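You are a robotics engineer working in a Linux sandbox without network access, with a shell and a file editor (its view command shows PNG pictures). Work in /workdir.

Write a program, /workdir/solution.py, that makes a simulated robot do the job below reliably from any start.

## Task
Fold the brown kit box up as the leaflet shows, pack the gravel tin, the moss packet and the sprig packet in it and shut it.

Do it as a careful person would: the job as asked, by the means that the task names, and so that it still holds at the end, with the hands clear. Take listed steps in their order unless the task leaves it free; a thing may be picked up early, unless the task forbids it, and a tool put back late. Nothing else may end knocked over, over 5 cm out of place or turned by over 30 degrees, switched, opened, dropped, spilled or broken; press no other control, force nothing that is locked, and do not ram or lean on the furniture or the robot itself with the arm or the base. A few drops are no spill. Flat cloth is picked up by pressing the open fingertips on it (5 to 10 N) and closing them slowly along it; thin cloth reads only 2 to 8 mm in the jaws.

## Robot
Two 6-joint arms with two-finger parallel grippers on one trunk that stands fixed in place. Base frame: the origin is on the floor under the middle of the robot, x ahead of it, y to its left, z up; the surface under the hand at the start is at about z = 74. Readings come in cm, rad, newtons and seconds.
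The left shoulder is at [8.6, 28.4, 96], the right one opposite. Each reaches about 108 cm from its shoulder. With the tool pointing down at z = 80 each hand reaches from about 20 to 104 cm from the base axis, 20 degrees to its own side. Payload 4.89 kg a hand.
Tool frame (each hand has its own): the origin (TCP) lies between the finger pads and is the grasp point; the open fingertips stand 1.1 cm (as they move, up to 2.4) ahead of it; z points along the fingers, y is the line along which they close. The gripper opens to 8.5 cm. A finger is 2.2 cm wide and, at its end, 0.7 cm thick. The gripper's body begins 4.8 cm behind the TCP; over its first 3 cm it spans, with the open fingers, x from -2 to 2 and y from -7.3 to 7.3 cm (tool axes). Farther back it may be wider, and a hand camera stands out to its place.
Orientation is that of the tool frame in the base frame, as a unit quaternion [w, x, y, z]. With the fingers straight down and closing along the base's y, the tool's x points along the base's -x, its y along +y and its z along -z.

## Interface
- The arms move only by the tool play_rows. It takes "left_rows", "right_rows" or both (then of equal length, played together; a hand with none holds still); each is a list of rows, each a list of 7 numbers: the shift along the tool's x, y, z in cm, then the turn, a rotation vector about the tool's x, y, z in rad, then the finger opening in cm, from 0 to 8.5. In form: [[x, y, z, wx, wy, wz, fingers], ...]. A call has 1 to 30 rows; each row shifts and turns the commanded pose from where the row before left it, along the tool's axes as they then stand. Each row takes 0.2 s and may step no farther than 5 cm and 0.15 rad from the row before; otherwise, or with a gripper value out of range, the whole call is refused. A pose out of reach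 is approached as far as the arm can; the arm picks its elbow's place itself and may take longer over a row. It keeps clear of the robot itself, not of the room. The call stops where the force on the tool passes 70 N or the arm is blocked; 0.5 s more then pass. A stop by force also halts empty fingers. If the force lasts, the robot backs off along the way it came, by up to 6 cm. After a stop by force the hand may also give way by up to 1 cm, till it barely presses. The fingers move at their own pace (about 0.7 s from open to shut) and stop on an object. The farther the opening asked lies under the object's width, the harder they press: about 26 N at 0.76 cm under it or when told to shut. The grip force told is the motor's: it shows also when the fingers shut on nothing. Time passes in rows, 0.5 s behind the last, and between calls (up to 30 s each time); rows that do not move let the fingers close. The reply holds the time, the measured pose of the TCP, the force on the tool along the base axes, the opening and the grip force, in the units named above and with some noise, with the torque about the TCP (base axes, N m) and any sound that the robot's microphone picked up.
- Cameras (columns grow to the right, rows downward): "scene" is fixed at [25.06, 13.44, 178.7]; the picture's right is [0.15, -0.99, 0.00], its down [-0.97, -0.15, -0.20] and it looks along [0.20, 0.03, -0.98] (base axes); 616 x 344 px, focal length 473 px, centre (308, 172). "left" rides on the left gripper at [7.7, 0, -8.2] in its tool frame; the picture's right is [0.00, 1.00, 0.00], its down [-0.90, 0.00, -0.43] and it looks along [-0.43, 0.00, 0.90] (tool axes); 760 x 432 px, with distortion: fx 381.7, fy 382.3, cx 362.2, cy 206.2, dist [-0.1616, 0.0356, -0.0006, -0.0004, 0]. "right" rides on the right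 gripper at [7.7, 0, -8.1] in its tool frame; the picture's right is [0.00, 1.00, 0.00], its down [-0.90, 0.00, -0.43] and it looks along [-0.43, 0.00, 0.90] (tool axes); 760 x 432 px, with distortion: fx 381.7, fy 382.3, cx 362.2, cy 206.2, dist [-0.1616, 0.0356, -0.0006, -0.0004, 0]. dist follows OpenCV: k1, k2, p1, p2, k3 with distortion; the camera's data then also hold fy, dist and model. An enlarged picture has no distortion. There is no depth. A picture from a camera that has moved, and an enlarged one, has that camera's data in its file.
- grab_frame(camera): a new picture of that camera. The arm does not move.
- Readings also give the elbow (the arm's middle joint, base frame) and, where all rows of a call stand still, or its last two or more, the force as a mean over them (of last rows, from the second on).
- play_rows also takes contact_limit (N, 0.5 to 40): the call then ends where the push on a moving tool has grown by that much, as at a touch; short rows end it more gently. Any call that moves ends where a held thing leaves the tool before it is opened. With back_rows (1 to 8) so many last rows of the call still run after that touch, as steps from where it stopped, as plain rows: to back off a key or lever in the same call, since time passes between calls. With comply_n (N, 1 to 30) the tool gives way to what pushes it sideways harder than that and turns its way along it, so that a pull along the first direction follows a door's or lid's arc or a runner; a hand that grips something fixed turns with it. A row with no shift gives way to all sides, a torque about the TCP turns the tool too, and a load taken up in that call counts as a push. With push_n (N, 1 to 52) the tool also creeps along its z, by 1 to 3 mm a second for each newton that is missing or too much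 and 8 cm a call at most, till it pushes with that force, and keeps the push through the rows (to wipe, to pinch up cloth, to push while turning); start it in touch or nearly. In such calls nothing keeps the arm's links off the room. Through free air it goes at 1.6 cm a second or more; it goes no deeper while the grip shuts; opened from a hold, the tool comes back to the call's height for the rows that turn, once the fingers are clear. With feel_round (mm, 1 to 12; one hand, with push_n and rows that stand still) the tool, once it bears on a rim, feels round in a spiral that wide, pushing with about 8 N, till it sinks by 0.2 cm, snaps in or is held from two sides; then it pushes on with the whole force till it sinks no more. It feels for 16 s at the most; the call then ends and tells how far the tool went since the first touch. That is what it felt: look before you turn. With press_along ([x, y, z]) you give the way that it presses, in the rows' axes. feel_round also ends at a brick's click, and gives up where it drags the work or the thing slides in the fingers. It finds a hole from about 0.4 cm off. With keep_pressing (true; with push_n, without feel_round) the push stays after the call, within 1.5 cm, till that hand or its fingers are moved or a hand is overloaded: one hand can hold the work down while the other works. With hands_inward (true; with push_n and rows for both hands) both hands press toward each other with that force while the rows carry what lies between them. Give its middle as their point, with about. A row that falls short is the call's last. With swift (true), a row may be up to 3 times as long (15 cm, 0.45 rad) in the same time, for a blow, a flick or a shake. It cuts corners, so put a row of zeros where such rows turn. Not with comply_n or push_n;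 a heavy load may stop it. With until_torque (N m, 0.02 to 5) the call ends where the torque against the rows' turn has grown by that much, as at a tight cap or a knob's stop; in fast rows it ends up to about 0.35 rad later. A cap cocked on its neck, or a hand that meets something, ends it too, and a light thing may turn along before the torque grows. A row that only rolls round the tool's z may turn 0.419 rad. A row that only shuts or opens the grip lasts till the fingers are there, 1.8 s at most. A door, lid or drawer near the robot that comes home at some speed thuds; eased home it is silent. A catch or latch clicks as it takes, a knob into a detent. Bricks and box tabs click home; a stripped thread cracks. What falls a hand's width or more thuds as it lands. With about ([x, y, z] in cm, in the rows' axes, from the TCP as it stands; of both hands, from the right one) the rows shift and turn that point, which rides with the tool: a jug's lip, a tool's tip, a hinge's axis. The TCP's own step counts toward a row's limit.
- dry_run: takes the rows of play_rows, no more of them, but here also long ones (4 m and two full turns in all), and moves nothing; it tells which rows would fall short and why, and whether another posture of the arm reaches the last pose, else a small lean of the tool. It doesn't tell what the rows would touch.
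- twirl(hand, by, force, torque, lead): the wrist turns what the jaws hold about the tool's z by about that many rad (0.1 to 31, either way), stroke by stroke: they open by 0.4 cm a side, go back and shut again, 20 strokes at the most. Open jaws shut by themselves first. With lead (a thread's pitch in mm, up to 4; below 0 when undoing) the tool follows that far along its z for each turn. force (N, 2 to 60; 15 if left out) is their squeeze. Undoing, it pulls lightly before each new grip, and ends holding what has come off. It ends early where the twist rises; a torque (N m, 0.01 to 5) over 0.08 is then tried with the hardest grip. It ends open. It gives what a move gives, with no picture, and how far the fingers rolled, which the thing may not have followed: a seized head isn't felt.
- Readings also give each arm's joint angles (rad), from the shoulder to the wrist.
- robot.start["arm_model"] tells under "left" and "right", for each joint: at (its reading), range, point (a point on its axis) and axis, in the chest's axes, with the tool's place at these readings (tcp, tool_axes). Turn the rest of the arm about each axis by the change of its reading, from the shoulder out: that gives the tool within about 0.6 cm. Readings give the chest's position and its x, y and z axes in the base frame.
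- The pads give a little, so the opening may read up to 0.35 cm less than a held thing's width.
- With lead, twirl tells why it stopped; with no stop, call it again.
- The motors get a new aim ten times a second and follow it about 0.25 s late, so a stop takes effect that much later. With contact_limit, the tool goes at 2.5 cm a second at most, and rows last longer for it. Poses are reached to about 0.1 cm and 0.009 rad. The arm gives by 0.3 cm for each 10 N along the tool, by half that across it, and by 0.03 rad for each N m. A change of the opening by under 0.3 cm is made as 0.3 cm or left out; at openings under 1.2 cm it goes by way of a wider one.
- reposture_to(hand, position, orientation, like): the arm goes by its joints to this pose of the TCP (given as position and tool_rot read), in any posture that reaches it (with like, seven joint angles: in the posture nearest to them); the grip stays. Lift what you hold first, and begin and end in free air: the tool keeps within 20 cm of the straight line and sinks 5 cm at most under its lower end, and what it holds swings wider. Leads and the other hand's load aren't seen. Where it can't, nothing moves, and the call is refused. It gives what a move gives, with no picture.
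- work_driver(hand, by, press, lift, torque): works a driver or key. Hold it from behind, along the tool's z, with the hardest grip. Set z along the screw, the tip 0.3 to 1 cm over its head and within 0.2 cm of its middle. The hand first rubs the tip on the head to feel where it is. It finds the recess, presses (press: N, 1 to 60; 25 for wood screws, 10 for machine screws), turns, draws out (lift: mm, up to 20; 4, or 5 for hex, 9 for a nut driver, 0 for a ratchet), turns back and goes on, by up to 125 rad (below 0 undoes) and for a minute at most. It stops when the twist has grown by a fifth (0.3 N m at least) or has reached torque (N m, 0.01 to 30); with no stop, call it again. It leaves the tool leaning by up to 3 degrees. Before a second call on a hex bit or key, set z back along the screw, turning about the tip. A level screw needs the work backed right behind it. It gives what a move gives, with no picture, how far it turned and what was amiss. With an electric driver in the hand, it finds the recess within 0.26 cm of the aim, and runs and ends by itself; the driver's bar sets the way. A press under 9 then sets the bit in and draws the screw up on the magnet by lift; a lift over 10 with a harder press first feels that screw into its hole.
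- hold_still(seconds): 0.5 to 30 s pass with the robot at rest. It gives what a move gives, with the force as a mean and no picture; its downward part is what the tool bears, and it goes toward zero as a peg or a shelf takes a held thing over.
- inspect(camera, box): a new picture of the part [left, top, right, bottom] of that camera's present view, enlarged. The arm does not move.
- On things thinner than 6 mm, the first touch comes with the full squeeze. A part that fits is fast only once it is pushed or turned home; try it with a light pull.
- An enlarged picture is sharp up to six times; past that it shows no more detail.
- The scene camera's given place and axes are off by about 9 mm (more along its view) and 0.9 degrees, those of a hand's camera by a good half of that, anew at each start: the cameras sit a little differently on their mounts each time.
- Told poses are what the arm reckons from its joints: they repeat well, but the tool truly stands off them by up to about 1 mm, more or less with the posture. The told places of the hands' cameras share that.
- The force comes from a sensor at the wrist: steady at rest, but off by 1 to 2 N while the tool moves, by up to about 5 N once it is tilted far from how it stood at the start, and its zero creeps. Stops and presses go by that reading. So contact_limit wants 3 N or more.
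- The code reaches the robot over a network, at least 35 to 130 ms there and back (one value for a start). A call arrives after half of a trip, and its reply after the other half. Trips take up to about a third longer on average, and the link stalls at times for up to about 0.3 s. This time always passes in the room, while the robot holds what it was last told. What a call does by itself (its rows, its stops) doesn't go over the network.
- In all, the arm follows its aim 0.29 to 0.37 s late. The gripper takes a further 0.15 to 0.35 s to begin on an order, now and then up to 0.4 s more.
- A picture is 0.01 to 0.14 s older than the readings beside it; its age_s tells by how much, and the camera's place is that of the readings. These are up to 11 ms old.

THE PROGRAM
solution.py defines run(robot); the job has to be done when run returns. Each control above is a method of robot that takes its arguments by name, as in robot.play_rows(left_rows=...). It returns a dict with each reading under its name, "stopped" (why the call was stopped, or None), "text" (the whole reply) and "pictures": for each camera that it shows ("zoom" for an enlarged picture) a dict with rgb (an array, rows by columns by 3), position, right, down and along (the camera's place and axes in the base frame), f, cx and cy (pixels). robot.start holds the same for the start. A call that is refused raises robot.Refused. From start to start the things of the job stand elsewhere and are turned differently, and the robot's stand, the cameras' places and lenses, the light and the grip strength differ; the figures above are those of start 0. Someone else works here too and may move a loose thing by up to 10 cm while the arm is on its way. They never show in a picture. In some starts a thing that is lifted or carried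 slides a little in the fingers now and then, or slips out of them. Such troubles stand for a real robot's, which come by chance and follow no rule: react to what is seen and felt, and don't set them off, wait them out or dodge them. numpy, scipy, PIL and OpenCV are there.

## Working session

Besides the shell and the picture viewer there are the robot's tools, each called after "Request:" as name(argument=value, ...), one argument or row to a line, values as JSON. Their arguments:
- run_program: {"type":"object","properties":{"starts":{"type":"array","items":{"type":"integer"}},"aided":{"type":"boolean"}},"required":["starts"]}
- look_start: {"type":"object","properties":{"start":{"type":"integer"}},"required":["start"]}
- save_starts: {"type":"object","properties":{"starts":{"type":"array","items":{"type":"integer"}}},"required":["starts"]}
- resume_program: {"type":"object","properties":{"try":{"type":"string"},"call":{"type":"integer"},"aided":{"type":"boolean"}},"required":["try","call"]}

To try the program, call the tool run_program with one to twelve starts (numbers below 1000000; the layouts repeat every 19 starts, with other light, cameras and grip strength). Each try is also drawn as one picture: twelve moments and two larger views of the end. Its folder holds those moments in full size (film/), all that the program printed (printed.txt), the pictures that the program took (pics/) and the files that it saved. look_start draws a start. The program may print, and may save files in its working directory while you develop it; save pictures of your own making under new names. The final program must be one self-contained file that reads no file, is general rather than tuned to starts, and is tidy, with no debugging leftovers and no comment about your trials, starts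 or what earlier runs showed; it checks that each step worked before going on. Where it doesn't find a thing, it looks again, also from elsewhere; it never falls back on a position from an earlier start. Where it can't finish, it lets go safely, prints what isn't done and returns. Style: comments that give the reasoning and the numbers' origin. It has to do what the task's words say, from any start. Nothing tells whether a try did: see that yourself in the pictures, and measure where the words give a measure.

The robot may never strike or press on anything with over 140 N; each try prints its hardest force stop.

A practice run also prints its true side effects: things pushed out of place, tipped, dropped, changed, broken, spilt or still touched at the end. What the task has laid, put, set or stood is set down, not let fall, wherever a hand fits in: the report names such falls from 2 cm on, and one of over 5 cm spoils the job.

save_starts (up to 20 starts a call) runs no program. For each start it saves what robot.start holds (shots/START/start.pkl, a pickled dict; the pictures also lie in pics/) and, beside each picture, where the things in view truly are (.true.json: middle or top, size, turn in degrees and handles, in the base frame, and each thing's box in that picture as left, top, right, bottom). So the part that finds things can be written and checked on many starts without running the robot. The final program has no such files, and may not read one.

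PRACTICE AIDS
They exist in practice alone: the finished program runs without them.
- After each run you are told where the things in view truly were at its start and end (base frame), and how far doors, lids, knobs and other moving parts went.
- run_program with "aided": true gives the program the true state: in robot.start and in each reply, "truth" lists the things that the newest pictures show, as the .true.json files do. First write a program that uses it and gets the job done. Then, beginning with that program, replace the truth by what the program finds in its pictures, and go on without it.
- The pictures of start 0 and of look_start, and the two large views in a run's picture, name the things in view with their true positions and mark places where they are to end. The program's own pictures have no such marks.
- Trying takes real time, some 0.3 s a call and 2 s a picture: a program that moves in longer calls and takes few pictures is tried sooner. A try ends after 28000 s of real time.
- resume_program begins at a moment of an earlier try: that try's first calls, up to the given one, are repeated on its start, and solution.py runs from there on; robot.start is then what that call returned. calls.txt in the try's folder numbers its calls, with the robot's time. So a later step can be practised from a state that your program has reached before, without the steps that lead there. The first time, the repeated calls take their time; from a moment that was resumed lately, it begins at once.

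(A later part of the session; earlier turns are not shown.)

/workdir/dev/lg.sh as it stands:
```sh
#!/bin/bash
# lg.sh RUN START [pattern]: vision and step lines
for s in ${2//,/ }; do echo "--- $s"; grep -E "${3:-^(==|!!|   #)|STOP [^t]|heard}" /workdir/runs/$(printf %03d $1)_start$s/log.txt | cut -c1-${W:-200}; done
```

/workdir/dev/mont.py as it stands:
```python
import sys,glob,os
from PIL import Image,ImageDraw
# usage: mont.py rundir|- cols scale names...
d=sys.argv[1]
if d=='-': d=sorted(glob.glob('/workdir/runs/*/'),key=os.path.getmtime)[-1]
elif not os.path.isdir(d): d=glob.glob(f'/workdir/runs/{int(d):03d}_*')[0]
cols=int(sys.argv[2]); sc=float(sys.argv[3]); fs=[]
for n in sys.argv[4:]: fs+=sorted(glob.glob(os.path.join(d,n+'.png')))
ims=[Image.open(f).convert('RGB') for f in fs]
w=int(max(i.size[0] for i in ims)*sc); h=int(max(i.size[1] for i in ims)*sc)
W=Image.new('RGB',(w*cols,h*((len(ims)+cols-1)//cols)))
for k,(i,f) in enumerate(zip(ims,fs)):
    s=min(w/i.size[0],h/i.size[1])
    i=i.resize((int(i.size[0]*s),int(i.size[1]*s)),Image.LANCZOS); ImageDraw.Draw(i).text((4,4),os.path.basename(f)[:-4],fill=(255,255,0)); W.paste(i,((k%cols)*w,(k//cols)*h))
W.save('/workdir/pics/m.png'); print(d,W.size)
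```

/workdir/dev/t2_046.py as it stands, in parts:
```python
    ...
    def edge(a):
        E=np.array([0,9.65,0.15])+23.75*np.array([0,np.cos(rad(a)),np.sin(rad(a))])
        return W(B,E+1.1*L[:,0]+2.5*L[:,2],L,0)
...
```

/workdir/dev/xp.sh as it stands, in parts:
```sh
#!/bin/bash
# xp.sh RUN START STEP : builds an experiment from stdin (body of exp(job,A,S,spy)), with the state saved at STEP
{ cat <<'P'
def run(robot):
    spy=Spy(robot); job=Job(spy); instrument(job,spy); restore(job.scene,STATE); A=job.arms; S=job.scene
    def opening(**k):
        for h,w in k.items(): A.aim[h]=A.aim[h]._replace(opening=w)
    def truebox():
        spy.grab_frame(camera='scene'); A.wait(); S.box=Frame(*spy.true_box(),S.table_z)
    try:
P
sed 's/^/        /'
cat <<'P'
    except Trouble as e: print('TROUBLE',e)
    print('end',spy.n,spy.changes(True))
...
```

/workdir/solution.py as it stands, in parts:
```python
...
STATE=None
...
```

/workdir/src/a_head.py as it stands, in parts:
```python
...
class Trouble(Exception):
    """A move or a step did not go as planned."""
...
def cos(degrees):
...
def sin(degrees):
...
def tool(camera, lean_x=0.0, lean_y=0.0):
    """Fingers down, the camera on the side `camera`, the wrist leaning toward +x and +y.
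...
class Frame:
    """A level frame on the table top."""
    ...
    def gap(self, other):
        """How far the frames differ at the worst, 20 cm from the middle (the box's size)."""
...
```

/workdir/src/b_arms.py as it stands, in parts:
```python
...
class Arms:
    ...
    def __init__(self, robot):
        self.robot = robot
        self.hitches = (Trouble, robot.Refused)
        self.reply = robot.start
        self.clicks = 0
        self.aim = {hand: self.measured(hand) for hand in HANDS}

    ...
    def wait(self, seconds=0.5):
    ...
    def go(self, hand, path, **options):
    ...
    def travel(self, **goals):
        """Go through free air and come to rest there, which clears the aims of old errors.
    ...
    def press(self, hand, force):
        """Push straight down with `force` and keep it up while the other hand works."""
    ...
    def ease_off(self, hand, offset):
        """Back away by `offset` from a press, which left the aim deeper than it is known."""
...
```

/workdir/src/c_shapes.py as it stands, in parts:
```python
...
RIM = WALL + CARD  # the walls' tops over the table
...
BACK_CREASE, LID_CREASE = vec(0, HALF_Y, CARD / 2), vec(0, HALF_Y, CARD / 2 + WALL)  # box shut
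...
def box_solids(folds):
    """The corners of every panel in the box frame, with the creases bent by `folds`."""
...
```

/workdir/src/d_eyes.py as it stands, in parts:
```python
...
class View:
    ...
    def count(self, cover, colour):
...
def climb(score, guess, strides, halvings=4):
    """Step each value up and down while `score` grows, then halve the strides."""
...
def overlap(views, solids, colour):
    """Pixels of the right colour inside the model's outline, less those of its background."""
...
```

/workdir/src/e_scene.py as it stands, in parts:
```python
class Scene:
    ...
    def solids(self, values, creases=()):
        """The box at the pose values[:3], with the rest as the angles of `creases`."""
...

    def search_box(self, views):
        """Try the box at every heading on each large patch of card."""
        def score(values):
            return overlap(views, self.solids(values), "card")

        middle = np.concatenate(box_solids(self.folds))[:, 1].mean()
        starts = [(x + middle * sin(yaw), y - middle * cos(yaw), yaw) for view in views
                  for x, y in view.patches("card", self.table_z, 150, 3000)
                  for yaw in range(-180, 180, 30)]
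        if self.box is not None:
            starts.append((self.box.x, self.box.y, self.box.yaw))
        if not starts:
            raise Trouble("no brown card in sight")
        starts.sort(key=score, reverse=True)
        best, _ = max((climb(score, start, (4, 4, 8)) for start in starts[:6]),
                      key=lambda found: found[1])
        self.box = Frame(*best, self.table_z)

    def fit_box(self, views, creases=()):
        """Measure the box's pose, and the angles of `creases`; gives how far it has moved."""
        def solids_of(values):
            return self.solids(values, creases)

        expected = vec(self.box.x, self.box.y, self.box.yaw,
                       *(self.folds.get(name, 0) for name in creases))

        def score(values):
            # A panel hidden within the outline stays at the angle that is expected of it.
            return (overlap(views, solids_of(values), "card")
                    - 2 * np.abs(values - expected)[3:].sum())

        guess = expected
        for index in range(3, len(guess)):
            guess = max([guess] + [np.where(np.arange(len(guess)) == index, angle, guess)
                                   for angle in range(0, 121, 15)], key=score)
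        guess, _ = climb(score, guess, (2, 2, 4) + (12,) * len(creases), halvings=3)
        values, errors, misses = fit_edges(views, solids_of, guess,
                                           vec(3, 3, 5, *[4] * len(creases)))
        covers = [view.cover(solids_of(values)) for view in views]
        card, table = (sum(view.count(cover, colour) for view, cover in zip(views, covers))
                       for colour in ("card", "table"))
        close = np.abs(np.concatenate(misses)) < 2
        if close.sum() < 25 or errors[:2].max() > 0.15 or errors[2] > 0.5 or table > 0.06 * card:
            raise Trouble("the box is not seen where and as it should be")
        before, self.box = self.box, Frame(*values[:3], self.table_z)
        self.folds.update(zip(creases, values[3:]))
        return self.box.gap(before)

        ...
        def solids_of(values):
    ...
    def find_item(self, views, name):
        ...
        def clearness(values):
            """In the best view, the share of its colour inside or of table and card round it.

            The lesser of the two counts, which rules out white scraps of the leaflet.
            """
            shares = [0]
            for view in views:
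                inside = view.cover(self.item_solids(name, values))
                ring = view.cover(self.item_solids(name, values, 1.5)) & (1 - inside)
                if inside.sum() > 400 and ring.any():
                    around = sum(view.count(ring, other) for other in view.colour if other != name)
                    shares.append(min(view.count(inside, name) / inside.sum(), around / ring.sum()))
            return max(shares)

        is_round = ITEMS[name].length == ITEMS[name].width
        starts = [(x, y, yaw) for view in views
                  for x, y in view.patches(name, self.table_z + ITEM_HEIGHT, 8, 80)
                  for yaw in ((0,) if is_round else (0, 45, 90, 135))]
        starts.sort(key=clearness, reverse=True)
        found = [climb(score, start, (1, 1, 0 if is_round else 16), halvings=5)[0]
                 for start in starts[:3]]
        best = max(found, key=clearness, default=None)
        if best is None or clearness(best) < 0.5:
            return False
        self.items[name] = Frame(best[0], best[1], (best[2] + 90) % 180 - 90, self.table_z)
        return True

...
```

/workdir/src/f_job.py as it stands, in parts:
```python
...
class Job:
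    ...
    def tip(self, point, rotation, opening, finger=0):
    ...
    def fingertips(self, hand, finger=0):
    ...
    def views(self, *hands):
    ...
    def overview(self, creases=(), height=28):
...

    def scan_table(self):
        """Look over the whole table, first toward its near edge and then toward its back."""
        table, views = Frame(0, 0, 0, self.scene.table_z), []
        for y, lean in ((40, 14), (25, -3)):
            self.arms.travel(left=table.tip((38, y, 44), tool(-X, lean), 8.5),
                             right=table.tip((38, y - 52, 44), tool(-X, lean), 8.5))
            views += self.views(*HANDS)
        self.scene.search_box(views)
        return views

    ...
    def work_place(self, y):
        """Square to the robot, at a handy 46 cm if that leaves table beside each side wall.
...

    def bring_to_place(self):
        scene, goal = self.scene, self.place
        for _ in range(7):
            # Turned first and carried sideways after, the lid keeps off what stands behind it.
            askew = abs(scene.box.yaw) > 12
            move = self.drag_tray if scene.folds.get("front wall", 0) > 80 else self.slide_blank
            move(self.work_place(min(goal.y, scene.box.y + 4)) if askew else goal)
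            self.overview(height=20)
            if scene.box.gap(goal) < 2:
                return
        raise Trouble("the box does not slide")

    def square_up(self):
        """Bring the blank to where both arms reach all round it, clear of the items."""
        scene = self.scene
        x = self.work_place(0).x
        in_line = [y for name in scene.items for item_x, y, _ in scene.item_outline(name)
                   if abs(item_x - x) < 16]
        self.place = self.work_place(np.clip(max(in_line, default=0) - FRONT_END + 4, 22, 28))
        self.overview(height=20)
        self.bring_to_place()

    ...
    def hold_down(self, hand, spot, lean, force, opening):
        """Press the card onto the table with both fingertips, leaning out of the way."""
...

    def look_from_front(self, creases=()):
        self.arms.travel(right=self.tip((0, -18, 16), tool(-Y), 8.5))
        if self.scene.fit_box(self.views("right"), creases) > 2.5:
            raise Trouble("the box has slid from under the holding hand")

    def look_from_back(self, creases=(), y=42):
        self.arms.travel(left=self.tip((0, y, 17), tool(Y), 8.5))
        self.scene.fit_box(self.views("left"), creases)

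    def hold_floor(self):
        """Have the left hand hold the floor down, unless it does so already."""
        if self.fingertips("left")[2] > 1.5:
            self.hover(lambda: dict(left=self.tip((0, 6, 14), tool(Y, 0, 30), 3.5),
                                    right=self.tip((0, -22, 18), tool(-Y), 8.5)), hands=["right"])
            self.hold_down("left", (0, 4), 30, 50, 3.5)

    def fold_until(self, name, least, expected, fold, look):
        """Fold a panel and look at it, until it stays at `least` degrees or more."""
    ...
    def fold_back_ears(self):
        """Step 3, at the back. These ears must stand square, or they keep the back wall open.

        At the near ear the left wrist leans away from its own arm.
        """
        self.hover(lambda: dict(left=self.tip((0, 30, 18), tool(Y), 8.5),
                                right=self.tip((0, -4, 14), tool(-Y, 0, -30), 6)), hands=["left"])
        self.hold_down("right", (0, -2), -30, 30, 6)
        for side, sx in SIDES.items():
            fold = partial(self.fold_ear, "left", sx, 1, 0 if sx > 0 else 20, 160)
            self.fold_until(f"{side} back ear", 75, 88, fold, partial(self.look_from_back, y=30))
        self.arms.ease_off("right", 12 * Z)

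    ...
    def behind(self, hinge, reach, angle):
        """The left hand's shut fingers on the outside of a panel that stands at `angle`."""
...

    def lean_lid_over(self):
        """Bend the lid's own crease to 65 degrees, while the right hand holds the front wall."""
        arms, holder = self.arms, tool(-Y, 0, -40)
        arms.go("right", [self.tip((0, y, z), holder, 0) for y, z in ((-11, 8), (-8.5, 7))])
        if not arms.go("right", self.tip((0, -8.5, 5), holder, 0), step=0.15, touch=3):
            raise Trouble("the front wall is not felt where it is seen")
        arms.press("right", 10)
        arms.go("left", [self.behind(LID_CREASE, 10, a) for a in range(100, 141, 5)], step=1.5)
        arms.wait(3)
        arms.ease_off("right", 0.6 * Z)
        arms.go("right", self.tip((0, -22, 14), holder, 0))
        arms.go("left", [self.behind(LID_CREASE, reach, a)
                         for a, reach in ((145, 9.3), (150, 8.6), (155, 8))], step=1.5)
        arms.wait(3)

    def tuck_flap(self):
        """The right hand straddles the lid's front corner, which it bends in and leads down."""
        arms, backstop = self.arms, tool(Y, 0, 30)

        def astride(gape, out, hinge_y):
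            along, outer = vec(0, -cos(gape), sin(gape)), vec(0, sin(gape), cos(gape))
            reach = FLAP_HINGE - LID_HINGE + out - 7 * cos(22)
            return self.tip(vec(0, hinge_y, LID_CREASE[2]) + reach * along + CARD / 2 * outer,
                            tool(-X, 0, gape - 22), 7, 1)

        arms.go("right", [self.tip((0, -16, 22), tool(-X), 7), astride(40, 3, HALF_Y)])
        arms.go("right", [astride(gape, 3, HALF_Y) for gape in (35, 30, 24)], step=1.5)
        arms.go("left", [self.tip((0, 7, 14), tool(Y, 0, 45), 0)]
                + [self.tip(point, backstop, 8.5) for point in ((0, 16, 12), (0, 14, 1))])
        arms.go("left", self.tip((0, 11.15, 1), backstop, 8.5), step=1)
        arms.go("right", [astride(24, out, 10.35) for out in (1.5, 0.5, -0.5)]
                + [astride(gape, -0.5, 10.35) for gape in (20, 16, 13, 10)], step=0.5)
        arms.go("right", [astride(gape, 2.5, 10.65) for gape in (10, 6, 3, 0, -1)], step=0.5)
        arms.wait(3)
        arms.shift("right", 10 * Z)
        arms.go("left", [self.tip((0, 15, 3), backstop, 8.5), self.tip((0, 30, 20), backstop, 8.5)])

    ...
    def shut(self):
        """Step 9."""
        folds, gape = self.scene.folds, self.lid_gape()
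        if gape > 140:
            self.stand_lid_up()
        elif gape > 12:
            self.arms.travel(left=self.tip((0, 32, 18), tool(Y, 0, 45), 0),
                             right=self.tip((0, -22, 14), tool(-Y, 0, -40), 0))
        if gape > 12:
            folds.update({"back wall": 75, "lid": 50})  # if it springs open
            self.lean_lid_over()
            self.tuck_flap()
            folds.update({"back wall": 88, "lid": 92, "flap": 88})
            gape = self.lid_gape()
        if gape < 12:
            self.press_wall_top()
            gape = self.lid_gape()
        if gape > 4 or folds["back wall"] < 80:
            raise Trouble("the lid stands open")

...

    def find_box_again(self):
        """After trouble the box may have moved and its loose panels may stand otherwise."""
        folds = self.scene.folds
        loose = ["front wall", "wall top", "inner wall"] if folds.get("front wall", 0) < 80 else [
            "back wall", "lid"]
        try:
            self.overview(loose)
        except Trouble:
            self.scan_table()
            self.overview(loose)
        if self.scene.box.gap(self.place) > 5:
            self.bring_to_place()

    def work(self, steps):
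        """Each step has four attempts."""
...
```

```bash
cd /workdir && cp -r src /tmp/src_073 && python3 - <<'E'
import re
p='src/e_scene.py'; s=open(p).read()
old=s[s.index('    def search_box'):s.index('    def fit_box')]
new='''    def search_box(self, views, shapes=({},)):
        """Try the box at every heading on each large patch of card, folded in each of `shapes`."""
        def score(values):
            return overlap(views, self.solids(values), "card")

        patches = [patch for view in views for patch in view.patches("card", self.table_z, 150, 3000)]
        if not patches:
            raise Trouble("no brown card in sight")
        found = []
        for shape in shapes:
            self.folds.update(shape)
            middle = np.concatenate(box_solids(self.folds))[:, 1].mean()
            starts = [(x + middle * sin(yaw), y - middle * cos(yaw), yaw)
                      for x, y in patches for yaw in range(-180, 180, 30)]
            starts.sort(key=score, reverse=True)
            if self.box is not None:
                starts.insert(0, (self.box.x, self.box.y, self.box.yaw))
            found += [(*climb(score, start, (4, 4, 8)), shape) for start in starts[:6]]
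        pose, _, shape = max(found, key=lambda entry: entry[1])
        self.box = Frame(*pose, self.table_z)
        self.folds.update(shape)

    def misfit(self, views, solids):
        """Table seen inside the outline, and card 6 to 25 px outside it, per card inside it."""
        card = table = stray = 0
        for view in views:
            cover = view.cover(solids)
            near, far = (cv2.dilate(cover, np.ones((size, size))) for size in (13, 51))
            card += view.count(cover, "card")
            table += view.count(cover, "table")
            stray += view.count(far - near, "card")
        return max(table, stray) / max(card, 1)

'''
s=s.replace(old,new)
old=s[s.index('        covers = [view.cover(solids_of'):s.index('            raise Trouble("the box is not seen where')]
new='''        close = np.abs(np.concatenate(misses)) < 2
        if (close.sum() < 25 or errors[:2].max() > 0.15 or errors[2] > 0.5
                or self.misfit(views, solids_of(values)) > 0.07):
'''
s=s.replace(old,new)
s=s.replace('''            The lesser of the two counts, which rules out white scraps of the leaflet.
''','''            The lesser of the two counts, and its own colour round it counts double against it:
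            that rules out corners and scraps of the leaflet, which is as white as the tin.
''')
s=s.replace('''                    around = sum(view.count(ring, other) for other in view.colour if other != name)
''','''                    around = sum(view.count(ring, other) * (-2 if other == name else 1)
                                 for other in view.colour)
''')
s=s.replace("clearness(best) < 0.5:","clearness(best) < 0.55:")
open(p,'w').write(s)

p='src/f_job.py'; s=open(p).read()
s=s.replace("    def scan_table(self):\n","    def scan_table(self, shapes=({},)):\n").replace("self.scene.search_box(views)","self.scene.search_box(views, shapes)")
old=s[s.index('    def lean_lid_over'):s.index('    def tuck_flap')]
new='''    def lean_lid_over(self):
        """Bend the lid's own crease to 65 degrees, while the right hand holds the front wall.

        The fingers' slanted ends come down on the wall's outer edge, and so also bar its way.
        """
        arms, holder = self.arms, tool(-Y, 0, -40)
        arms.go("right", [self.tip((0, y, z), holder, 6) for y, z in ((-12, 8), (-10, 6.8))])
        if not arms.go("right", self.tip((0, -10, 4.5), holder, 6), step=0.15, touch=3):
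            raise Trouble("the front wall is not felt where it is seen")
        arms.press("right", 10)
        if self.fingertips("right")[2] < RIM - 1:
            raise Trouble("the fingers have slid off the front wall")
        arms.go("left", [self.behind(LID_CREASE, 10, a) for a in range(100, 141, 5)], step=1.5)
        arms.wait(3)
        arms.ease_off("right", 0.6 * Z)
        arms.go("right", self.tip((0, -22, 14), holder, 6))
        arms.go("left", [self.behind(LID_CREASE, reach, a)
                         for a, reach in ((145, 9.3), (150, 8.6), (155, 8))], step=1.5)
        self.scene.folds.update({"back wall": 90, "lid": 64})
        self.look_from_front(["lid"])

'''
s=s.replace(old,new)
s=s.replace('''            folds.update({"back wall": 75, "lid": 50})  # if it springs open
''','')
s=s.replace('''folds.update({"back wall": 88, "lid": 92, "flap": 88})''','''folds.update({"back wall": 88, "lid": 92, "flap": 75})''')
old=s[s.index('    def find_box_again'):s.index('        if self.scene.box.gap(self.place) > 5')]
new='''    def find_box_again(self):
        """After trouble the box may have moved and its loose panels may stand otherwise."""
        if self.scene.folds.get("front wall", 0) < 80:
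            loose, angles = ("front wall", "wall top", "inner wall"), [(5, 0, 0), (50, 45, 55)]
        else:
            loose, angles = ("back wall", "lid"), [(0, 0), (25, 0), (75, 50), (88, 92)]
        try:
            self.overview(loose)
        except Trouble:
            self.scan_table([dict(zip(loose, shape)) for shape in angles])
            self.overview(loose)
'''
s=s.replace(old,new)
open(p,'w').write(s)
E
SAVE=1 ./mk.py dev - 73 3 shut
```

```text
resume 073_start3 call 305 (offset 0 )
```

Request:
resume_program(
  try="073_start3",
  call=305,
  aided=true,
)

```text
start 3: the program ran to its end; ended at 729 s after 50 calls; force stops 0; side effects: none; picture: runs/074_start3/film.png
truly, at the start (base frame, cm): brown kit box middle [42.6, 21.5, 74.1], turned 0.0 degrees; gravel tin middle [31.8, -11.2, 75.0], turned -170.0 degrees; brown kit box inside top [42.6, 21.7, 74.3], turned 0.0 degrees; moss packet middle [42.3, -6.9, 75.0], turned -5.0 degrees; sprig packet middle [63.5, -7.7, 75.0], turned 9.0 degrees; leaflet middle [75.3, 36.8, 87.3], turned -91.0 degrees; brown kit box right back ear middle [54.4, 33.8, 74.1], turned to 0.0 degrees (shut 90.0, open 0.0); brown kit box right lid wing middle [53.3, 46.0, 74.1], turned to 0.0 degrees (shut 90.0, open 0.0); brown kit box right side middle [54.4, 21.5, 74.1], turned to 0.0 degrees (shut 90.0, open 0.0); brown kit box inner wall middle [42.6, 3.2, 74.1], turned to -0.0 degrees (shut 90.0, open 0.0); brown kit box back wall middle [42.6, 33.8, 74.1], turned to -0.0 degrees (shut 90.0, open 0.0); brown kit box right front ear middle [54.4, 9.3, 74.1], turned to -0.0 degrees (shut 90.0, open 0.0); brown kit box wall top middle [42.6, 6.2, 74.1], turned to -0.0 degrees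 (shut 90.0, open 0.0); brown kit box lid middle [42.6, 45.6, 74.1], turned to 0.0 degrees (shut 90.0, open 0.0); brown kit box front wall middle [42.6, 9.2, 74.1], turned to -0.0 degrees (shut 90.0, open 0.0); brown kit box lid flap middle [42.5, 57.0, 74.1], turned to 0.0 degrees (shut 90.0, open 0.0)
truly, at the end (base frame, cm): brown kit box wall top middle [45.9, -17.9, 79.4], turned to 93.3 degrees (shut 90.0, open 0.0); brown kit box lid flap middle [45.9, -17.1, 77.1], turned to 85.8 degrees (shut 90.0, open 0.0); brown kit box front wall middle [45.9, -18.2, 76.8], turned to 89.5 degrees (shut 90.0, open 0.0); brown kit box inner wall middle [45.9, -17.5, 76.8], turned to 87.0 degrees (shut 90.0, open 0.0); brown kit box lid middle [45.8, -7.8, 79.4], turned to 92.9 degrees (shut 90.0, open 0.0); brown kit box right lid wing middle [54.4, -8.1, 77.3], turned to 91.8 degrees (shut 90.0, open 0.0); brown kit box right side middle [55.0, -8.4, 76.8], turned to 89.6 degrees (shut 90.0, open 0.0); brown kit box left lid wing middle [37.1, -8.2, 77.3], turned to 90.5 degrees (shut 90.0, open 0.0); brown kit box left side middle [36.6, -8.6, 76.8], turned to 89.6 degrees (shut 90.0, open 0.0); brown kit box back wall middle [45.7, 1.2, 76.8], turned to 87.6 degrees (shut 90.0, open 0.0); leaflet middle [75.3, 36.8, 87.3], turned -91.0 degrees
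truly, parts that move: brown kit box right back ear turns from 90 (shut) to 0 (open) degrees: 0 at the start, 0 to 149.1 on the way, 89.5 at the end; brown kit box right lid wing turns from 90 (shut) to 0 (open) degrees: 0 at the start, 0 to 157.4 on the way, 91.8 at the end; brown kit box right side turns from 90 (shut) to 0 (open) degrees: 0 at the start, 0 to 131.5 on the way, 89.6 at the end; brown kit box inner wall turns from 90 (shut) to 0 (open) degrees: -0 at the start, -0 to 110.5 on the way, 87 at the end; brown kit box back wall turns from 90 (shut) to 0 (open) degrees: -0 at the start, -0.2 to 90.5 on the way, 87.6 at the end; brown kit box right front ear turns from 90 (shut) to 0 (open) degrees: -0 at the start, -0 to 138 on the way, 89.6 at the end; brown kit box wall top turns from 90 (shut) to 0 (open) degrees: -0 at the start, -0 to 97 on the way, 93.3 at the end; brown kit box lid turns from 90 (shut) to 0 (open) degrees: 0 at the start, -2.5 to 92.9 on the way, 92.9 at the end
The box is folded, packed and shut.
end 50 calls 728 s sim, 72 s real  NS=90 FS=90 NFE=90 FFE=90 NBE=90 FBE=90 FW=90 WT=93 IW=87 BW=88 LID=93 NW=90 FWG=92 FL=86
```

```bash
cd /workdir && sed -n 14,60p runs/074_start3/log.txt | cut -c1-190; python3 dev/mont.py runs/074_start3 3 0.55 'pics/*'
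```

```text
  14   650 play l[-0.03 31.26  4.86] w0.00 F[ 1 -1  0] r[-0.06 -9.32  2.27] w0.96 F[ 1 -1  0]
  15   654 play l[ 0.02  8.8  20.32] w0.00 F[0 1 1] LID=9
  16   656 play l[ 0.01  9.22 14.62] w0.00 F[0 1 1] LID=7
  17   658 play r[-0.05 -9.32  2.35] w3.03 F[ 0 -1  0] WT=90
  18   659 play r[-0.05 -9.3   7.33] w3.03 F[0 0 0] BW=90
  19   662 play r[ -0.02 -10.01   6.81] w6.03 F[-1 -1  2] FBE=90 off[-0.13 -0.27  0.17]
  20   665 play r[ -0.02 -10.03   5.52] w6.03 F[-1 -1  3] off[-0.12 -0.27  0.21] STOP touch
  21   667 play r[  0.04 -10.07   5.45] w6.12 F[-1 -3  8] off[-0.12 -0.27  0.21]
  22   670 play l[-0.05  1.87 12.37] w0.00 F[0 1 1] LID=48 off[-0.13 -0.27  0.17]
  23   673 hold off[-0.13 -0.27  0.17]
  24   674 play r[-0.04 -9.96  5.66] w6.00 F[-1 -1  2] off[-0.13 -0.27  0.17]
  25   675 play r[  0.04 -22.06  14.06] w6.00 F[-1 -1  2] NBE=90 off[-0.09 -0.28  0.42]
  26   677 play l[0.   1.78 9.77] w0.00 F[ 0 -1  2] LID=63 off[-0.09 -0.28  0.42]
  27   678 play r[  0.07 -18.02  16.05] w8.52 F[0 0 0] off[-0.09 -0.28  0.42]
  28   680 hold off[-0.09 -0.28  0.42]
   #2 fit_box [45.86 -8.22 -0.43] z73.99 err [ 0.02  0.11 -0.09] lid=64/63.0 
  30   684 play r[-0.02 -4.94 16.16] w6.99 F[ 1  0 -1]
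  31   686 play r[ 0.05 -7.29 11.8 ] w7.05 F[0 1 1] LID=65
  32   688 play l[ 0.05 14.01  1.04] w8.52 F[ 1 -1  2]
  33   689 play l[-0.01 11.15  1.02] w8.52 F[0 0 1]
  34   694 play r[ 0.02 -4.25  6.99] w7.08 F[ 0 -2  2] BW=87 LID=83 FL=99 off[-0.02  0.39  0.13]
  35   698 play r[ 0.06 -6.9   4.11] w7.05 F[-1  0  2] BW=88 LID=93 FL=87 off[-0.06 -0.31  1.02]
  36   701 hold off[-0.06 -0.31  1.02]
  37   702 play r[ 0.02 -6.9  14.02] w6.99 F[0 0 1] off[-0.06 -0.31  1.02]
  38   705 play l[ 0.02 30.08 19.92] w8.52 F[ 0 -1  0] off[-0.08 -0.29  1.1 ]
  39   708 play l[ 1.94 28.1  27.93] w8.52 F[1 1 1] r[  1.97 -13.96  28.04] w8.52 F[0 0 0] off[-0.08 -0.29  1.1 ]
  40   709 hold off[-0.08 -0.29  1.1 ]
   #3 fit_box [45.82 -8.51  0.61] z73.99 err [ 0.05  0.01 -0.06] back wall=86/87.6 lid=92/92.8 
  43   713 play r[-1.   -9.01  6.22] w0.00 F[0 0 0]
  44   718 play r[-0.97 -8.97  5.63] w0.00 F[0 0 4] WT=93 IW=87 FL=86 STOP touch
  45   723 hold
  46   724 play r[-1.03 -8.97  9.48] w0.00 F[ 0 -1  0]
  47   727 play l[ 2.02 27.92 28.2 ] w8.52 F[0 0 2] r[  1.9  -14.13  27.9 ] w8.52 F[0 0 0]
  48   728 hold
   #4 fit_box [45.84 -8.52  0.66] z73.99 err [ 0.02 -0.01  0.1 ] back wall=85/87.6 lid=98/92.9 
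runs/074_start3 (1254, 711)
```

View /workdir/pics/m.png

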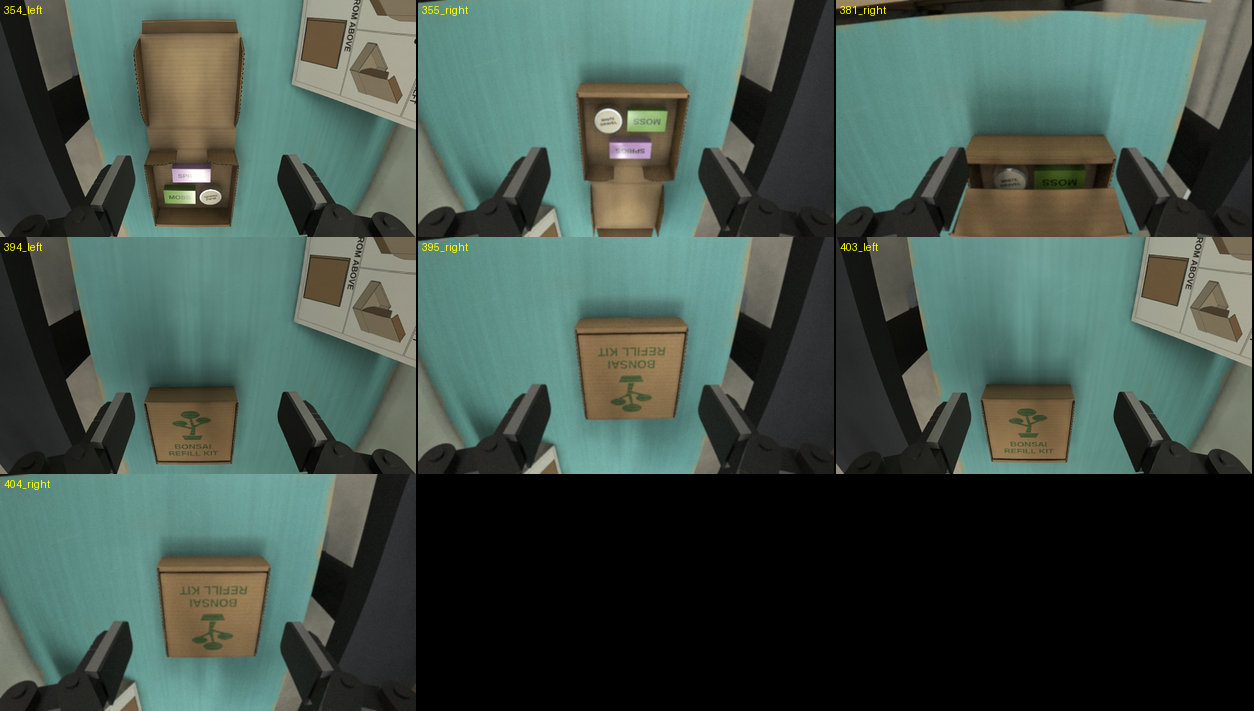

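```bash
cd /workdir && sed -i 's/        self.look_from_front(\["lid"\])/        self.look_from_front()/' src/f_job.py && dev/xp.sh 73 3 shut <<'E'
job.place=Frame(*STATE['place']); opening(**STATE['openings'])
real=job.tuck_flap; n=[0]
def fake():
    n[0]+=1
    if n[0]==1: raise Trouble('test')
    real()
job.tuck_flap=fake
job.work([job.shut])
E
```

```text
resume 073_start3 call 305 (offset 0 )
```

Request:
resume_program(
  try="073_start3",
  call=305,
  aided=true,
)

```text
start 3: the program ran to its end; ended at 770 s after 78 calls; force stops 0; side effects: none; picture: runs/075_start3/film.png
truly, at the start (base frame, cm): brown kit box middle [42.6, 21.5, 74.1], turned 0.0 degrees; gravel tin middle [31.8, -11.2, 75.0], turned -170.0 degrees; brown kit box inside top [42.6, 21.7, 74.3], turned 0.0 degrees; moss packet middle [42.3, -6.9, 75.0], turned -5.0 degrees; sprig packet middle [63.5, -7.7, 75.0], turned 9.0 degrees; leaflet middle [75.3, 36.8, 87.3], turned -91.0 degrees; brown kit box right back ear middle [54.4, 33.8, 74.1], turned to 0.0 degrees (shut 90.0, open 0.0); brown kit box right lid wing middle [53.3, 46.0, 74.1], turned to 0.0 degrees (shut 90.0, open 0.0); brown kit box right side middle [54.4, 21.5, 74.1], turned to 0.0 degrees (shut 90.0, open 0.0); brown kit box inner wall middle [42.6, 3.2, 74.1], turned to -0.0 degrees (shut 90.0, open 0.0); brown kit box back wall middle [42.6, 33.8, 74.1], turned to -0.0 degrees (shut 90.0, open 0.0); brown kit box right front ear middle [54.4, 9.3, 74.1], turned to -0.0 degrees (shut 90.0, open 0.0); brown kit box wall top middle [42.6, 6.2, 74.1], turned to -0.0 degrees (shut 90.0, open 0.0); brown kit box lid middle [42.6, 45.6, 74.1], turned to 0.0 degrees (shut 90.0, open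 0.0); brown kit box front wall middle [42.6, 9.2, 74.1], turned to -0.0 degrees (shut 90.0, open 0.0); brown kit box lid flap middle [42.5, 57.0, 74.1], turned to 0.0 degrees (shut 90.0, open 0.0)
truly, at the end (base frame, cm): brown kit box wall top middle [46.0, -17.5, 79.4], turned to 93.1 degrees (shut 90.0, open 0.0); brown kit box front wall middle [46.0, -17.8, 76.8], turned to 89.5 degrees (shut 90.0, open 0.0); brown kit box inner wall middle [46.0, -17.1, 76.8], turned to 87.3 degrees (shut 90.0, open 0.0); brown kit box lid flap middle [46.0, -16.7, 76.9], turned to 85.1 degrees (shut 90.0, open 0.0); brown kit box lid middle [46.1, -7.4, 79.3], turned to 93.5 degrees (shut 90.0, open 0.0); brown kit box right lid wing middle [54.7, -7.8, 77.2], turned to 91.8 degrees (shut 90.0, open 0.0); brown kit box right side middle [55.2, -8.2, 76.8], turned to 89.6 degrees (shut 90.0, open 0.0); brown kit box left lid wing middle [37.4, -7.6, 77.2], turned to 90.5 degrees (shut 90.0, open 0.0); brown kit box left side middle [36.9, -8.0, 76.8], turned to 89.6 degrees (shut 90.0, open 0.0); brown kit box back wall middle [46.1, 1.7, 76.8], turned to 87.7 degrees (shut 90.0, open 0.0); leaflet middle [75.3, 36.8, 87.3], turned -91.0 degrees
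truly, parts that move: brown kit box right back ear turns from 90 (shut) to 0 (open) degrees: 0 at the start, 0 to 90 on the way, 90 at the end; brown kit box right lid wing turns from 90 (shut) to 0 (open) degrees: 0 at the start, 0 to 92.6 on the way, 91.8 at the end; brown kit box right side turns from 90 (shut) to 0 (open) degrees: 0 at the start, 0 to 89.8 on the way, 89.6 at the end; brown kit box inner wall turns from 90 (shut) to 0 (open) degrees: -0 at the start, -0 to 89.4 on the way, 87.3 at the end; brown kit box back wall turns from 90 (shut) to 0 (open) degrees: -0 at the start, -0 to 90.5 on the way, 87.7 at the end; brown kit box right front ear turns from 90 (shut) to 0 (open) degrees: -0 at the start, -0 to 89.9 on the way, 89.6 at the end; brown kit box wall top turns from 90 (shut) to 0 (open) degrees: -0 at the start, -0 to 93.1 on the way, 93.1 at the end; brown kit box lid turns from 90 (shut) to 0 (open) degrees: 0 at the start, -1.5 to 93.5 on the way, 93.5 at the end
Trouble in shut: test
The box is folded, packed and shut.
end 78  NS=90 FS=90 NFE=90 FFE=90 NBE=90 FBE=90 FW=90 WT=93 IW=87 BW=88 LID=94 NW=90 FWG=92 FL=85
```

```bash
cd /workdir && awk '/^!!/{p=1} p' runs/075_start3/log.txt | cut -c1-190 | head -60
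```

```text
!! trouble in shut : test
  30   682 hold
  31   684 play r[ -0.1  -17.9   16.03] w8.52 F[ 0 -1  0]
  32   685 play r[ -0.13 -17.91  24.07] w8.52 F[0 0 0]
  33   686 play r[ -0.15 -17.9   25.95] w8.52 F[0 0 0]
  34   687 play l[0.04 1.99 9.78] w3.00 F[1 0 1]
  35   688 play l[ 0.1   7.63 15.41] w3.00 F[ 0 -1  0] FBE=88 BW=69 LID=45
  36   690 play l[ 0.04  7.67 26.05] w3.00 F[1 0 0] BW=46 LID=34
  37   692 play l[ 2.   27.98 28.01] w8.52 F[ 0 -1  1] r[  2.   -13.97  27.99] w8.52 F[ 0 -1  0]
  38   693 hold
   #3 fit_box [46.1  -8.25 -0.6 ] z73.99 err [0.06 0.07 0.16] back wall=47/46.2 lid=34/34.4 
== shut call 40 NS=89 FS=90 NFE=90 FFE=90 NBE=89 FBE=88 FW=90 WT=90 IW=89 BW=46 LID=34 NW=91 FWG=92 FL=62
  41   694 play l[ 1.96 27.99 28.02] w8.52 F[ 0 -1  1] r[  2.01 -13.97  28.01] w8.52 F[0 0 1]
  42   695 hold
   #4 fit_box [46.08 -8.24 -0.63] z73.99 err [0.04 0.08 0.14] back wall=47/46.2 lid=34/34.4 
  45   698 play l[ 0.01 31.99 17.95] w0.00 F[ 0 -1  1] r[ -0.09 -22.01  14.03] w0.00 F[-1  0  3]
  46   699 hold
  47   700 play r[-0.19 -9.96  6.75] w6.00 F[ 0 -1  2]
  48   703 play r[-0.11 -9.98  5.45] w6.00 F[-1 -1  2] STOP touch
  49   705 play r[ -0.06 -10.     5.36] w6.03 F[-1 -3  9]
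  50   711 play l[ 0.06  1.9  12.36] w0.00 F[0 0 1] FBE=90 BW=89 LID=50
  51   714 hold
  52   715 play r[-0.11 -9.95  5.71] w6.00 F[ 0 -1  1]
  53   717 play r[ -0.02 -21.99  13.94] w6.00 F[-1  0  2]
  54   718 play l[0.02 1.78 9.75] w0.00 F[-1 -2  2] BW=90 LID=64
  55   720 play r[ -0.01 -18.05  15.98] w8.49 F[0 0 0]
  56   721 hold
   #5 fit_box [46.07 -8.19 -0.65] z73.99 err [0.03 0.13 0.11] 
  58   725 play r[-0.11 -4.9  16.  ] w6.99 F[1 0 0]
  59   727 play r[-0.   -7.23 11.71] w6.99 F[0 1 1] LID=65
  60   729 play l[ 0.04 14.02  0.94] w8.49 F[0 0 1]
  61   731 play l[ 0.05 11.14  0.93] w8.49 F[0 0 1]
  62   736 play r[-0.07 -4.2   6.82] w7.08 F[ 0 -3  2] BW=87 LID=83 FL=101 off[0.01 0.41 0.04]
  63   739 play r[-0.07 -6.85  3.97] w6.99 F[0 0 3] BW=88 LID=93 FL=87
  64   742 hold
  65   744 play r[-0.04 -6.88 13.9 ] w6.99 F[0 0 1]
  66   746 play l[-0.03 30.05 19.94] w8.49 F[ 0 -1  0]
  67   749 play l[ 1.95 28.02 27.97] w8.49 F[1 0 1] r[  2.11 -13.92  27.98] w8.49 F[0 0 0]
  68   750 hold
   #6 fit_box [46.08 -8.11 -0.5 ] z73.99 err [ 0.06 -0.01  0.11] back wall=85/87.7 lid=91/93.3 
  71   755 play r[-1.   -8.94  6.15] w0.00 F[1 0 1]
  72   760 play r[-0.93 -8.86  5.6 ] w0.00 F[ 1 -1  4] WT=93 IW=87 FL=85 STOP touch
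  73   764 hold
  74   765 play r[-1.05 -8.99  9.49] w0.00 F[0 0 0]
  75   769 play l[ 1.98 28.03 27.99] w8.49 F[1 0 1] r[  1.96 -14.1   27.92] w8.52 F[0 0 0]
  76   770 hold
   #7 fit_box [46.07 -8.1  -0.41] z73.99 err [0.03 0.   0.04] back wall=86/87.7 lid=91/93.5 
```

```bash
cd /workdir && grep -B4 -m1 '^!! trouble in shut' runs/073_start3/log.txt | cut -c1-120; python3 - <<'E'
p='src/f_job.py'; s=open(p).read()
old=s[s.index('    def bring_to_place'):s.index('    def square_up')]
new='''    def bring_to_place(self):
        scene, goal = self.scene, self.place
        is_tray = scene.folds.get("front wall", 0) > 80
        move = self.drag_tray if is_tray else self.slide_blank
        for _ in range(7):
            # Turned first and carried sideways after, the lid keeps off what stands behind it.
            askew = abs(scene.box.yaw) > 12
            move(self.work_place(min(goal.y, scene.box.y + 4)) if askew else goal)
            self.overview(height=28 if is_tray else 20)
            if scene.box.gap(goal) < 2:
                return
        raise Trouble("the box does not slide")

'''
s=s.replace(old,new); open(p,'w').write(s)
E
dev/xp.sh 73 3 shut <<'E'
job.place=Frame(*STATE['place']); opening(left=8.5,right=8.5)
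S.folds.update({"back wall": 88, "lid": 92, "flap": 75})
job.work([job.shut])
E
```

```text
 341   706 play l[-0.24 30.01 19.88] w8.49 F[-1 -1  1] FL=63 off[  0.57 -20.37   4.24]
 342   709 play l[ 1.71 27.99 27.93] w8.49 F[0 0 2] r[  1.97 -14.07  28.07] w8.52 F[0 0 0] off[  0.57 -20.37   4.24]
 343   710 hold off[  0.57 -20.37   4.24]
   #48 fit_box [45.93 -8.06 -0.75] z73.99 err [-0.57 20.37 -4.24] back wall=88/17.5 lid=92/-2.8 the box is not seen wher
!! trouble in shut : the box is not seen where and as it should be
resume 073_start3 call 305 (offset 0 )
```

Request:
resume_program(
  try="073_start3",
  call=343,
  aided=true,
)

```text
start 3: the program crashed; ended at 724 s after 17 calls; force stops 0; side effects: none; picture: runs/076_start3/film.png
truly, at the start (base frame, cm): brown kit box middle [42.6, 21.5, 74.1], turned 0.0 degrees; gravel tin middle [31.8, -11.2, 75.0], turned -170.0 degrees; brown kit box inside top [42.6, 21.7, 74.3], turned 0.0 degrees; moss packet middle [42.3, -6.9, 75.0], turned -5.0 degrees; sprig packet middle [63.5, -7.7, 75.0], turned 9.0 degrees; leaflet middle [75.3, 36.8, 87.3], turned -91.0 degrees; brown kit box right back ear middle [54.4, 33.8, 74.1], turned to 0.0 degrees (shut 90.0, open 0.0); brown kit box right lid wing middle [53.3, 46.0, 74.1], turned to 0.0 degrees (shut 90.0, open 0.0); brown kit box right side middle [54.4, 21.5, 74.1], turned to 0.0 degrees (shut 90.0, open 0.0); brown kit box inner wall middle [42.6, 3.2, 74.1], turned to -0.0 degrees (shut 90.0, open 0.0); brown kit box back wall middle [42.6, 33.8, 74.1], turned to -0.0 degrees (shut 90.0, open 0.0); brown kit box right front ear middle [54.4, 9.3, 74.1], turned to -0.0 degrees (shut 90.0, open 0.0); brown kit box wall top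 middle [42.6, 6.2, 74.1], turned to -0.0 degrees (shut 90.0, open 0.0); brown kit box lid middle [42.6, 45.6, 74.1], turned to 0.0 degrees (shut 90.0, open 0.0); brown kit box front wall middle [42.6, 9.2, 74.1], turned to -0.0 degrees (shut 90.0, open 0.0); brown kit box lid flap middle [42.5, 57.0, 74.1], turned to 0.0 degrees (shut 90.0, open 0.0)
truly, at the end (base frame, cm): brown kit box middle [46.5, -28.4, 74.1], turned 3.0 degrees; gravel tin middle [50.9, -30.6, 75.3], turned -167.0 degrees; brown kit box inside top [46.5, -28.2, 74.3], turned 3.0 degrees; moss packet middle [43.6, -31.1, 75.3], turned 4.0 degrees; sprig packet middle [46.1, -24.3, 75.3], turned 3.0 degrees; brown kit box wall top middle [47.1, -37.7, 79.5], turned to 90.3 degrees (shut 90.0, open 0.0); brown kit box left side middle [37.3, -29.0, 76.8], turned to 89.3 degrees (shut 90.0, open 0.0); brown kit box lid flap middle [44.5, 4.4, 82.5], turned to 62.7 degrees (shut 90.0, open 0.0); brown kit box left back ear middle [39.7, -19.4, 76.8], turned to 88.8 degrees (shut 90.0, open 0.0); brown kit box inner wall middle [47.0, -37.4, 76.8], turned to 88.9 degrees (shut 90.0, open 0.0); brown kit box left lid wing middle [36.5, -5.6, 80.2], turned to 91.3 degrees (shut 90.0, open 0.0); brown kit box front wall middle [47.1, -38.1, 76.8], turned to 89.5 degrees (shut 90.0, open 0.0)
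truly, parts that move: brown kit box right back ear turns from 90 (shut) to 0 (open) degrees: 0 at the start, 0 to 89.8 on the way, 87.3 at the end; brown kit box right lid wing turns from 90 (shut) to 0 (open) degrees: 0 at the start, 0 to 92.6 on the way, 92.5 at the end; brown kit box right side turns from 90 (shut) to 0 (open) degrees: 0 at the start, 0 to 89.8 on the way, 89.6 at the end; brown kit box inner wall turns from 90 (shut) to 0 (open) degrees: -0 at the start, -0 to 88.9 on the way, 88.9 at the end; brown kit box back wall turns from 90 (shut) to 0 (open) degrees: -0 at the start, -0 to 90.3 on the way, 17.5 at the end; brown kit box right front ear turns from 90 (shut) to 0 (open) degrees: -0 at the start, -0 to -0 on the way, -0 at the end; brown kit box wall top turns from 90 (shut) to 0 (open) degrees: -0 at the start, -0 to 92.1 on the way, 90.3 at the end; brown kit box lid turns from 90 (shut) to 0 (open) degrees: 0 at the start, -2.9 to 8.7 on the way, -2.8 at the end
Trouble in shut: the box is not seen where and as it should be
Traceback (most recent call last):
  File "solution.py", line 1416, in find_box_again
    self.overview(loose)
    ~~~~~~~~~~~~~^^^^^^^
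  File "solution.py", line 735, in overview
    self.hover(lambda: dict(left=self.tip((2, 28, height), tool(Y), 8.5),
    ~~~~~~~~~~^^^^^^^^^^^^^^^^^^^^^^^^^^^^^^^^^^^^^^^^^^^^^^^^^^^^^^^^^^^
  File "solution.py", line 730, in hover
    if self.scene.fit_box(self.views(*hands), creases) < 1.5:
       ~~~~~~~~~~~~~~~~~~^^^^^^^^^^^^^^^^^^^^^^^^^^^^^
  File "solution.py", line 1528, in g
    try: return f(views,*a,**kw)
                ~^^^^^^^^^^^^^^^
  File "solution.py", line 613, in fit_box
    raise Trouble("the box is not seen where and as it should be")
<run_path>.Trouble: the box is not seen where and as it should be

During handling of the above exception, another exception occurred:

Traceback (most recent call last):
  File "solution.py", line 1585, in run
    job.work([job.shut])
    ~~~~~~~~^^^^^^^^^^^^
  File "solution.py", line 1429, in work
    self.find_box_again()
    ~~~~~~~~~~~~~~~~~~~^^
  File "solution.py", line 1418, in find_box_again
    self.scan_table([dict(zip(loose, shape)) for shape in angles])
    ~~~~~~~~~~~~~~~^^^^^^^^^^^^^^^^^^^^^^^^^^^^^^^^^^^^^^^^^^^^^^^
  File "solution.py", line 745, in scan_table
    self.scene.search_box(views, shapes)
    ~~~~~~~~~~~~~~~~~~~~~^^^^^^^^^^^^^^^
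  File "solution.py", line 1539, in g
    for c in (a[0] if a else ()): o+=f" {c}={S.folds.get(c,0):.0f}/{spy.last.get(_TN.get(c,c),{}).get('now')}"
                                             ~~~~~~~~~~~^^^^^
TypeError: unhashable type: 'dict'
```

```bash
cd /workdir && dev/lg.sh 76 3
```

```text
--- 3
== shut call 0 NS=89 FS=90 NBE=89 FBE=87 WT=90 IW=89 BW=18 LID=-3 NW=91 FWG=92 FL=63
   #1 fit_box [45.9  -8.2  -0.81] z73.99 err [-0.59 20.23 -4.3 ] back wall=88/17.5 lid=92/-2.8 the box is not seen where and as it should be
!! trouble in shut : the box is not seen where and as it should be
   #2 fit_box [45.9  -8.2  -0.81] z73.99 err [-0.59 20.23 -4.3 ] back wall=88/17.5 lid=92/-2.8 the box is not seen where and as it should be
```

```bash
cd /workdir && sed -i "s/for c in (a\[0\] if a else ()): o+=/for c in (a[0] if a and name=='fit_box' else ()): o+=/" dev/z_debug.py && python3 - <<'E'
p='src/f_job.py'; s=open(p).read()
s=s.replace('''    def look_from_front(self, creases=()):
        self.arms.travel(right=self.tip((0, -18, 16), tool(-Y), 8.5))
        if self.scene.fit_box(self.views("right"), creases) > 2.5:
            raise Trouble("the box has slid from under the holding hand")

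    def look_from_back(self, creases=(), y=42):
        self.arms.travel(left=self.tip((0, y, 17), tool(Y), 8.5))
        self.scene.fit_box(self.views("left"), creases)
''','''    def look_while_holding(self, hand, pose, creases):
        self.arms.travel(**{hand: pose})
        if self.scene.fit_box(self.views(hand), creases) > 2.5:
            raise Trouble("the box has slid from under the holding hand")

    def look_from_front(self, creases=()):
        self.look_while_holding("right", self.tip((0, -18, 16), tool(-Y), 8.5), creases)

    def look_from_back(self, creases=(), y=42):
        self.look_while_holding("left", self.tip((0, y, 17), tool(Y), 8.5), creases)
''')
s=s.replace('''            self.hold_down("left", (0, 4), 30, 50, 3.5)
''','''            self.hold_down("left", (0, 4), 30, 50, 3.5)
            self.look_from_front()
''')
s=s.replace('''        self.hold_down("right", (0, -2), -30, 30, 6)
''','''        self.hold_down("right", (0, -2), -30, 30, 6)
        self.look_from_back(y=30)
''')
open(p,'w').write(s)
p='src/b_arms.py'; s=open(p).read()
s=s.replace('''        self.hitches = (Trouble, robot.Refused)
''','''        # The last two come from fits to pictures that show nothing to fit.
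        self.hitches = (Trouble, robot.Refused, ValueError, cv2.error)
''')
open(p,'w').write(s)
E
dev/xp.sh 73 3 shut <<'E'
job.place=Frame(*STATE['place']); opening(left=8.5,right=8.5)
S.folds.update({"back wall": 88, "lid": 92, "flap": 75})
job.work([job.shut])
E
```

```text
resume 073_start3 call 305 (offset 0 )
```

Request:
resume_program(
  try="073_start3",
  call=343,
  aided=true,
)

```text
start 3: the program ran to its end; ended at 857 s after 82 calls; force stops 0; side effects: none; picture: runs/077_start3/film.png
truly, at the start (base frame, cm): brown kit box middle [42.6, 21.5, 74.1], turned 0.0 degrees; gravel tin middle [31.8, -11.2, 75.0], turned -170.0 degrees; brown kit box inside top [42.6, 21.7, 74.3], turned 0.0 degrees; moss packet middle [42.3, -6.9, 75.0], turned -5.0 degrees; sprig packet middle [63.5, -7.7, 75.0], turned 9.0 degrees; leaflet middle [75.3, 36.8, 87.3], turned -91.0 degrees; brown kit box right back ear middle [54.4, 33.8, 74.1], turned to 0.0 degrees (shut 90.0, open 0.0); brown kit box right lid wing middle [53.3, 46.0, 74.1], turned to 0.0 degrees (shut 90.0, open 0.0); brown kit box right side middle [54.4, 21.5, 74.1], turned to 0.0 degrees (shut 90.0, open 0.0); brown kit box inner wall middle [42.6, 3.2, 74.1], turned to -0.0 degrees (shut 90.0, open 0.0); brown kit box back wall middle [42.6, 33.8, 74.1], turned to -0.0 degrees (shut 90.0, open 0.0); brown kit box right front ear middle [54.4, 9.3, 74.1], turned to -0.0 degrees (shut 90.0, open 0.0); brown kit box wall top middle [42.6, 6.2, 74.1], turned to -0.0 degrees (shut 90.0, open 0.0); brown kit box lid middle [42.6, 45.6, 74.1], turned to 0.0 degrees (shut 90.0, open 0.0); brown kit box front wall middle [42.6, 9.2, 74.1], turned to -0.0 degrees (shut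 90.0, open 0.0); brown kit box lid flap middle [42.5, 57.0, 74.1], turned to 0.0 degrees (shut 90.0, open 0.0)
truly, at the end (base frame, cm): brown kit box wall top middle [45.8, -17.1, 79.4], turned to 93.0 degrees (shut 90.0, open 0.0); brown kit box front wall middle [45.8, -17.4, 76.8], turned to 89.5 degrees (shut 90.0, open 0.0); brown kit box lid flap middle [45.8, -16.3, 76.9], turned to 85.2 degrees (shut 90.0, open 0.0); brown kit box inner wall middle [45.8, -16.8, 76.8], turned to 87.4 degrees (shut 90.0, open 0.0); brown kit box lid middle [45.9, -7.0, 79.3], turned to 93.3 degrees (shut 90.0, open 0.0); brown kit box right lid wing middle [54.5, -7.4, 77.2], turned to 91.8 degrees (shut 90.0, open 0.0); brown kit box right side middle [55.0, -7.8, 76.8], turned to 89.6 degrees (shut 90.0, open 0.0); brown kit box left lid wing middle [37.2, -7.3, 77.2], turned to 90.6 degrees (shut 90.0, open 0.0); brown kit box left side middle [36.7, -7.7, 76.8], turned to 89.6 degrees (shut 90.0, open 0.0); brown kit box back wall middle [45.9, 2.0, 76.8], turned to 87.7 degrees (shut 90.0, open 0.0); leaflet middle [75.3, 36.8, 87.3], turned -91.0 degrees
truly, parts that move: brown kit box right back ear turns from 90 (shut) to 0 (open) degrees: 0 at the start, 0 to 90 on the way, 89.5 at the end; brown kit box right lid wing turns from 90 (shut) to 0 (open) degrees: 0 at the start, 0 to 92.5 on the way, 91.8 at the end; brown kit box right side turns from 90 (shut) to 0 (open) degrees: 0 at the start, 0 to 89.6 on the way, 89.6 at the end; brown kit box inner wall turns from 90 (shut) to 0 (open) degrees: -0 at the start, -0 to 91.7 on the way, 87.4 at the end; brown kit box back wall turns from 90 (shut) to 0 (open) degrees: -0 at the start, -0 to 90.5 on the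 way, 87.7 at the end; brown kit box right front ear turns from 90 (shut) to 0 (open) degrees: -0 at the start, -0 to 89.8 on the way, 89.6 at the end; brown kit box wall top turns from 90 (shut) to 0 (open) degrees: -0 at the start, -0 to 93 on the way, 93 at the end; brown kit box lid turns from 90 (shut) to 0 (open) degrees: 0 at the start, -2.8 to 93.3 on the way, 93.3 at the end
Trouble in shut: the box is not seen where and as it should be
The box is folded, packed and shut.
end 82  NS=90 FS=90 NFE=90 FFE=90 NBE=90 FBE=90 FW=90 WT=93 IW=87 BW=88 LID=93 NW=91 FWG=92 FL=85
```

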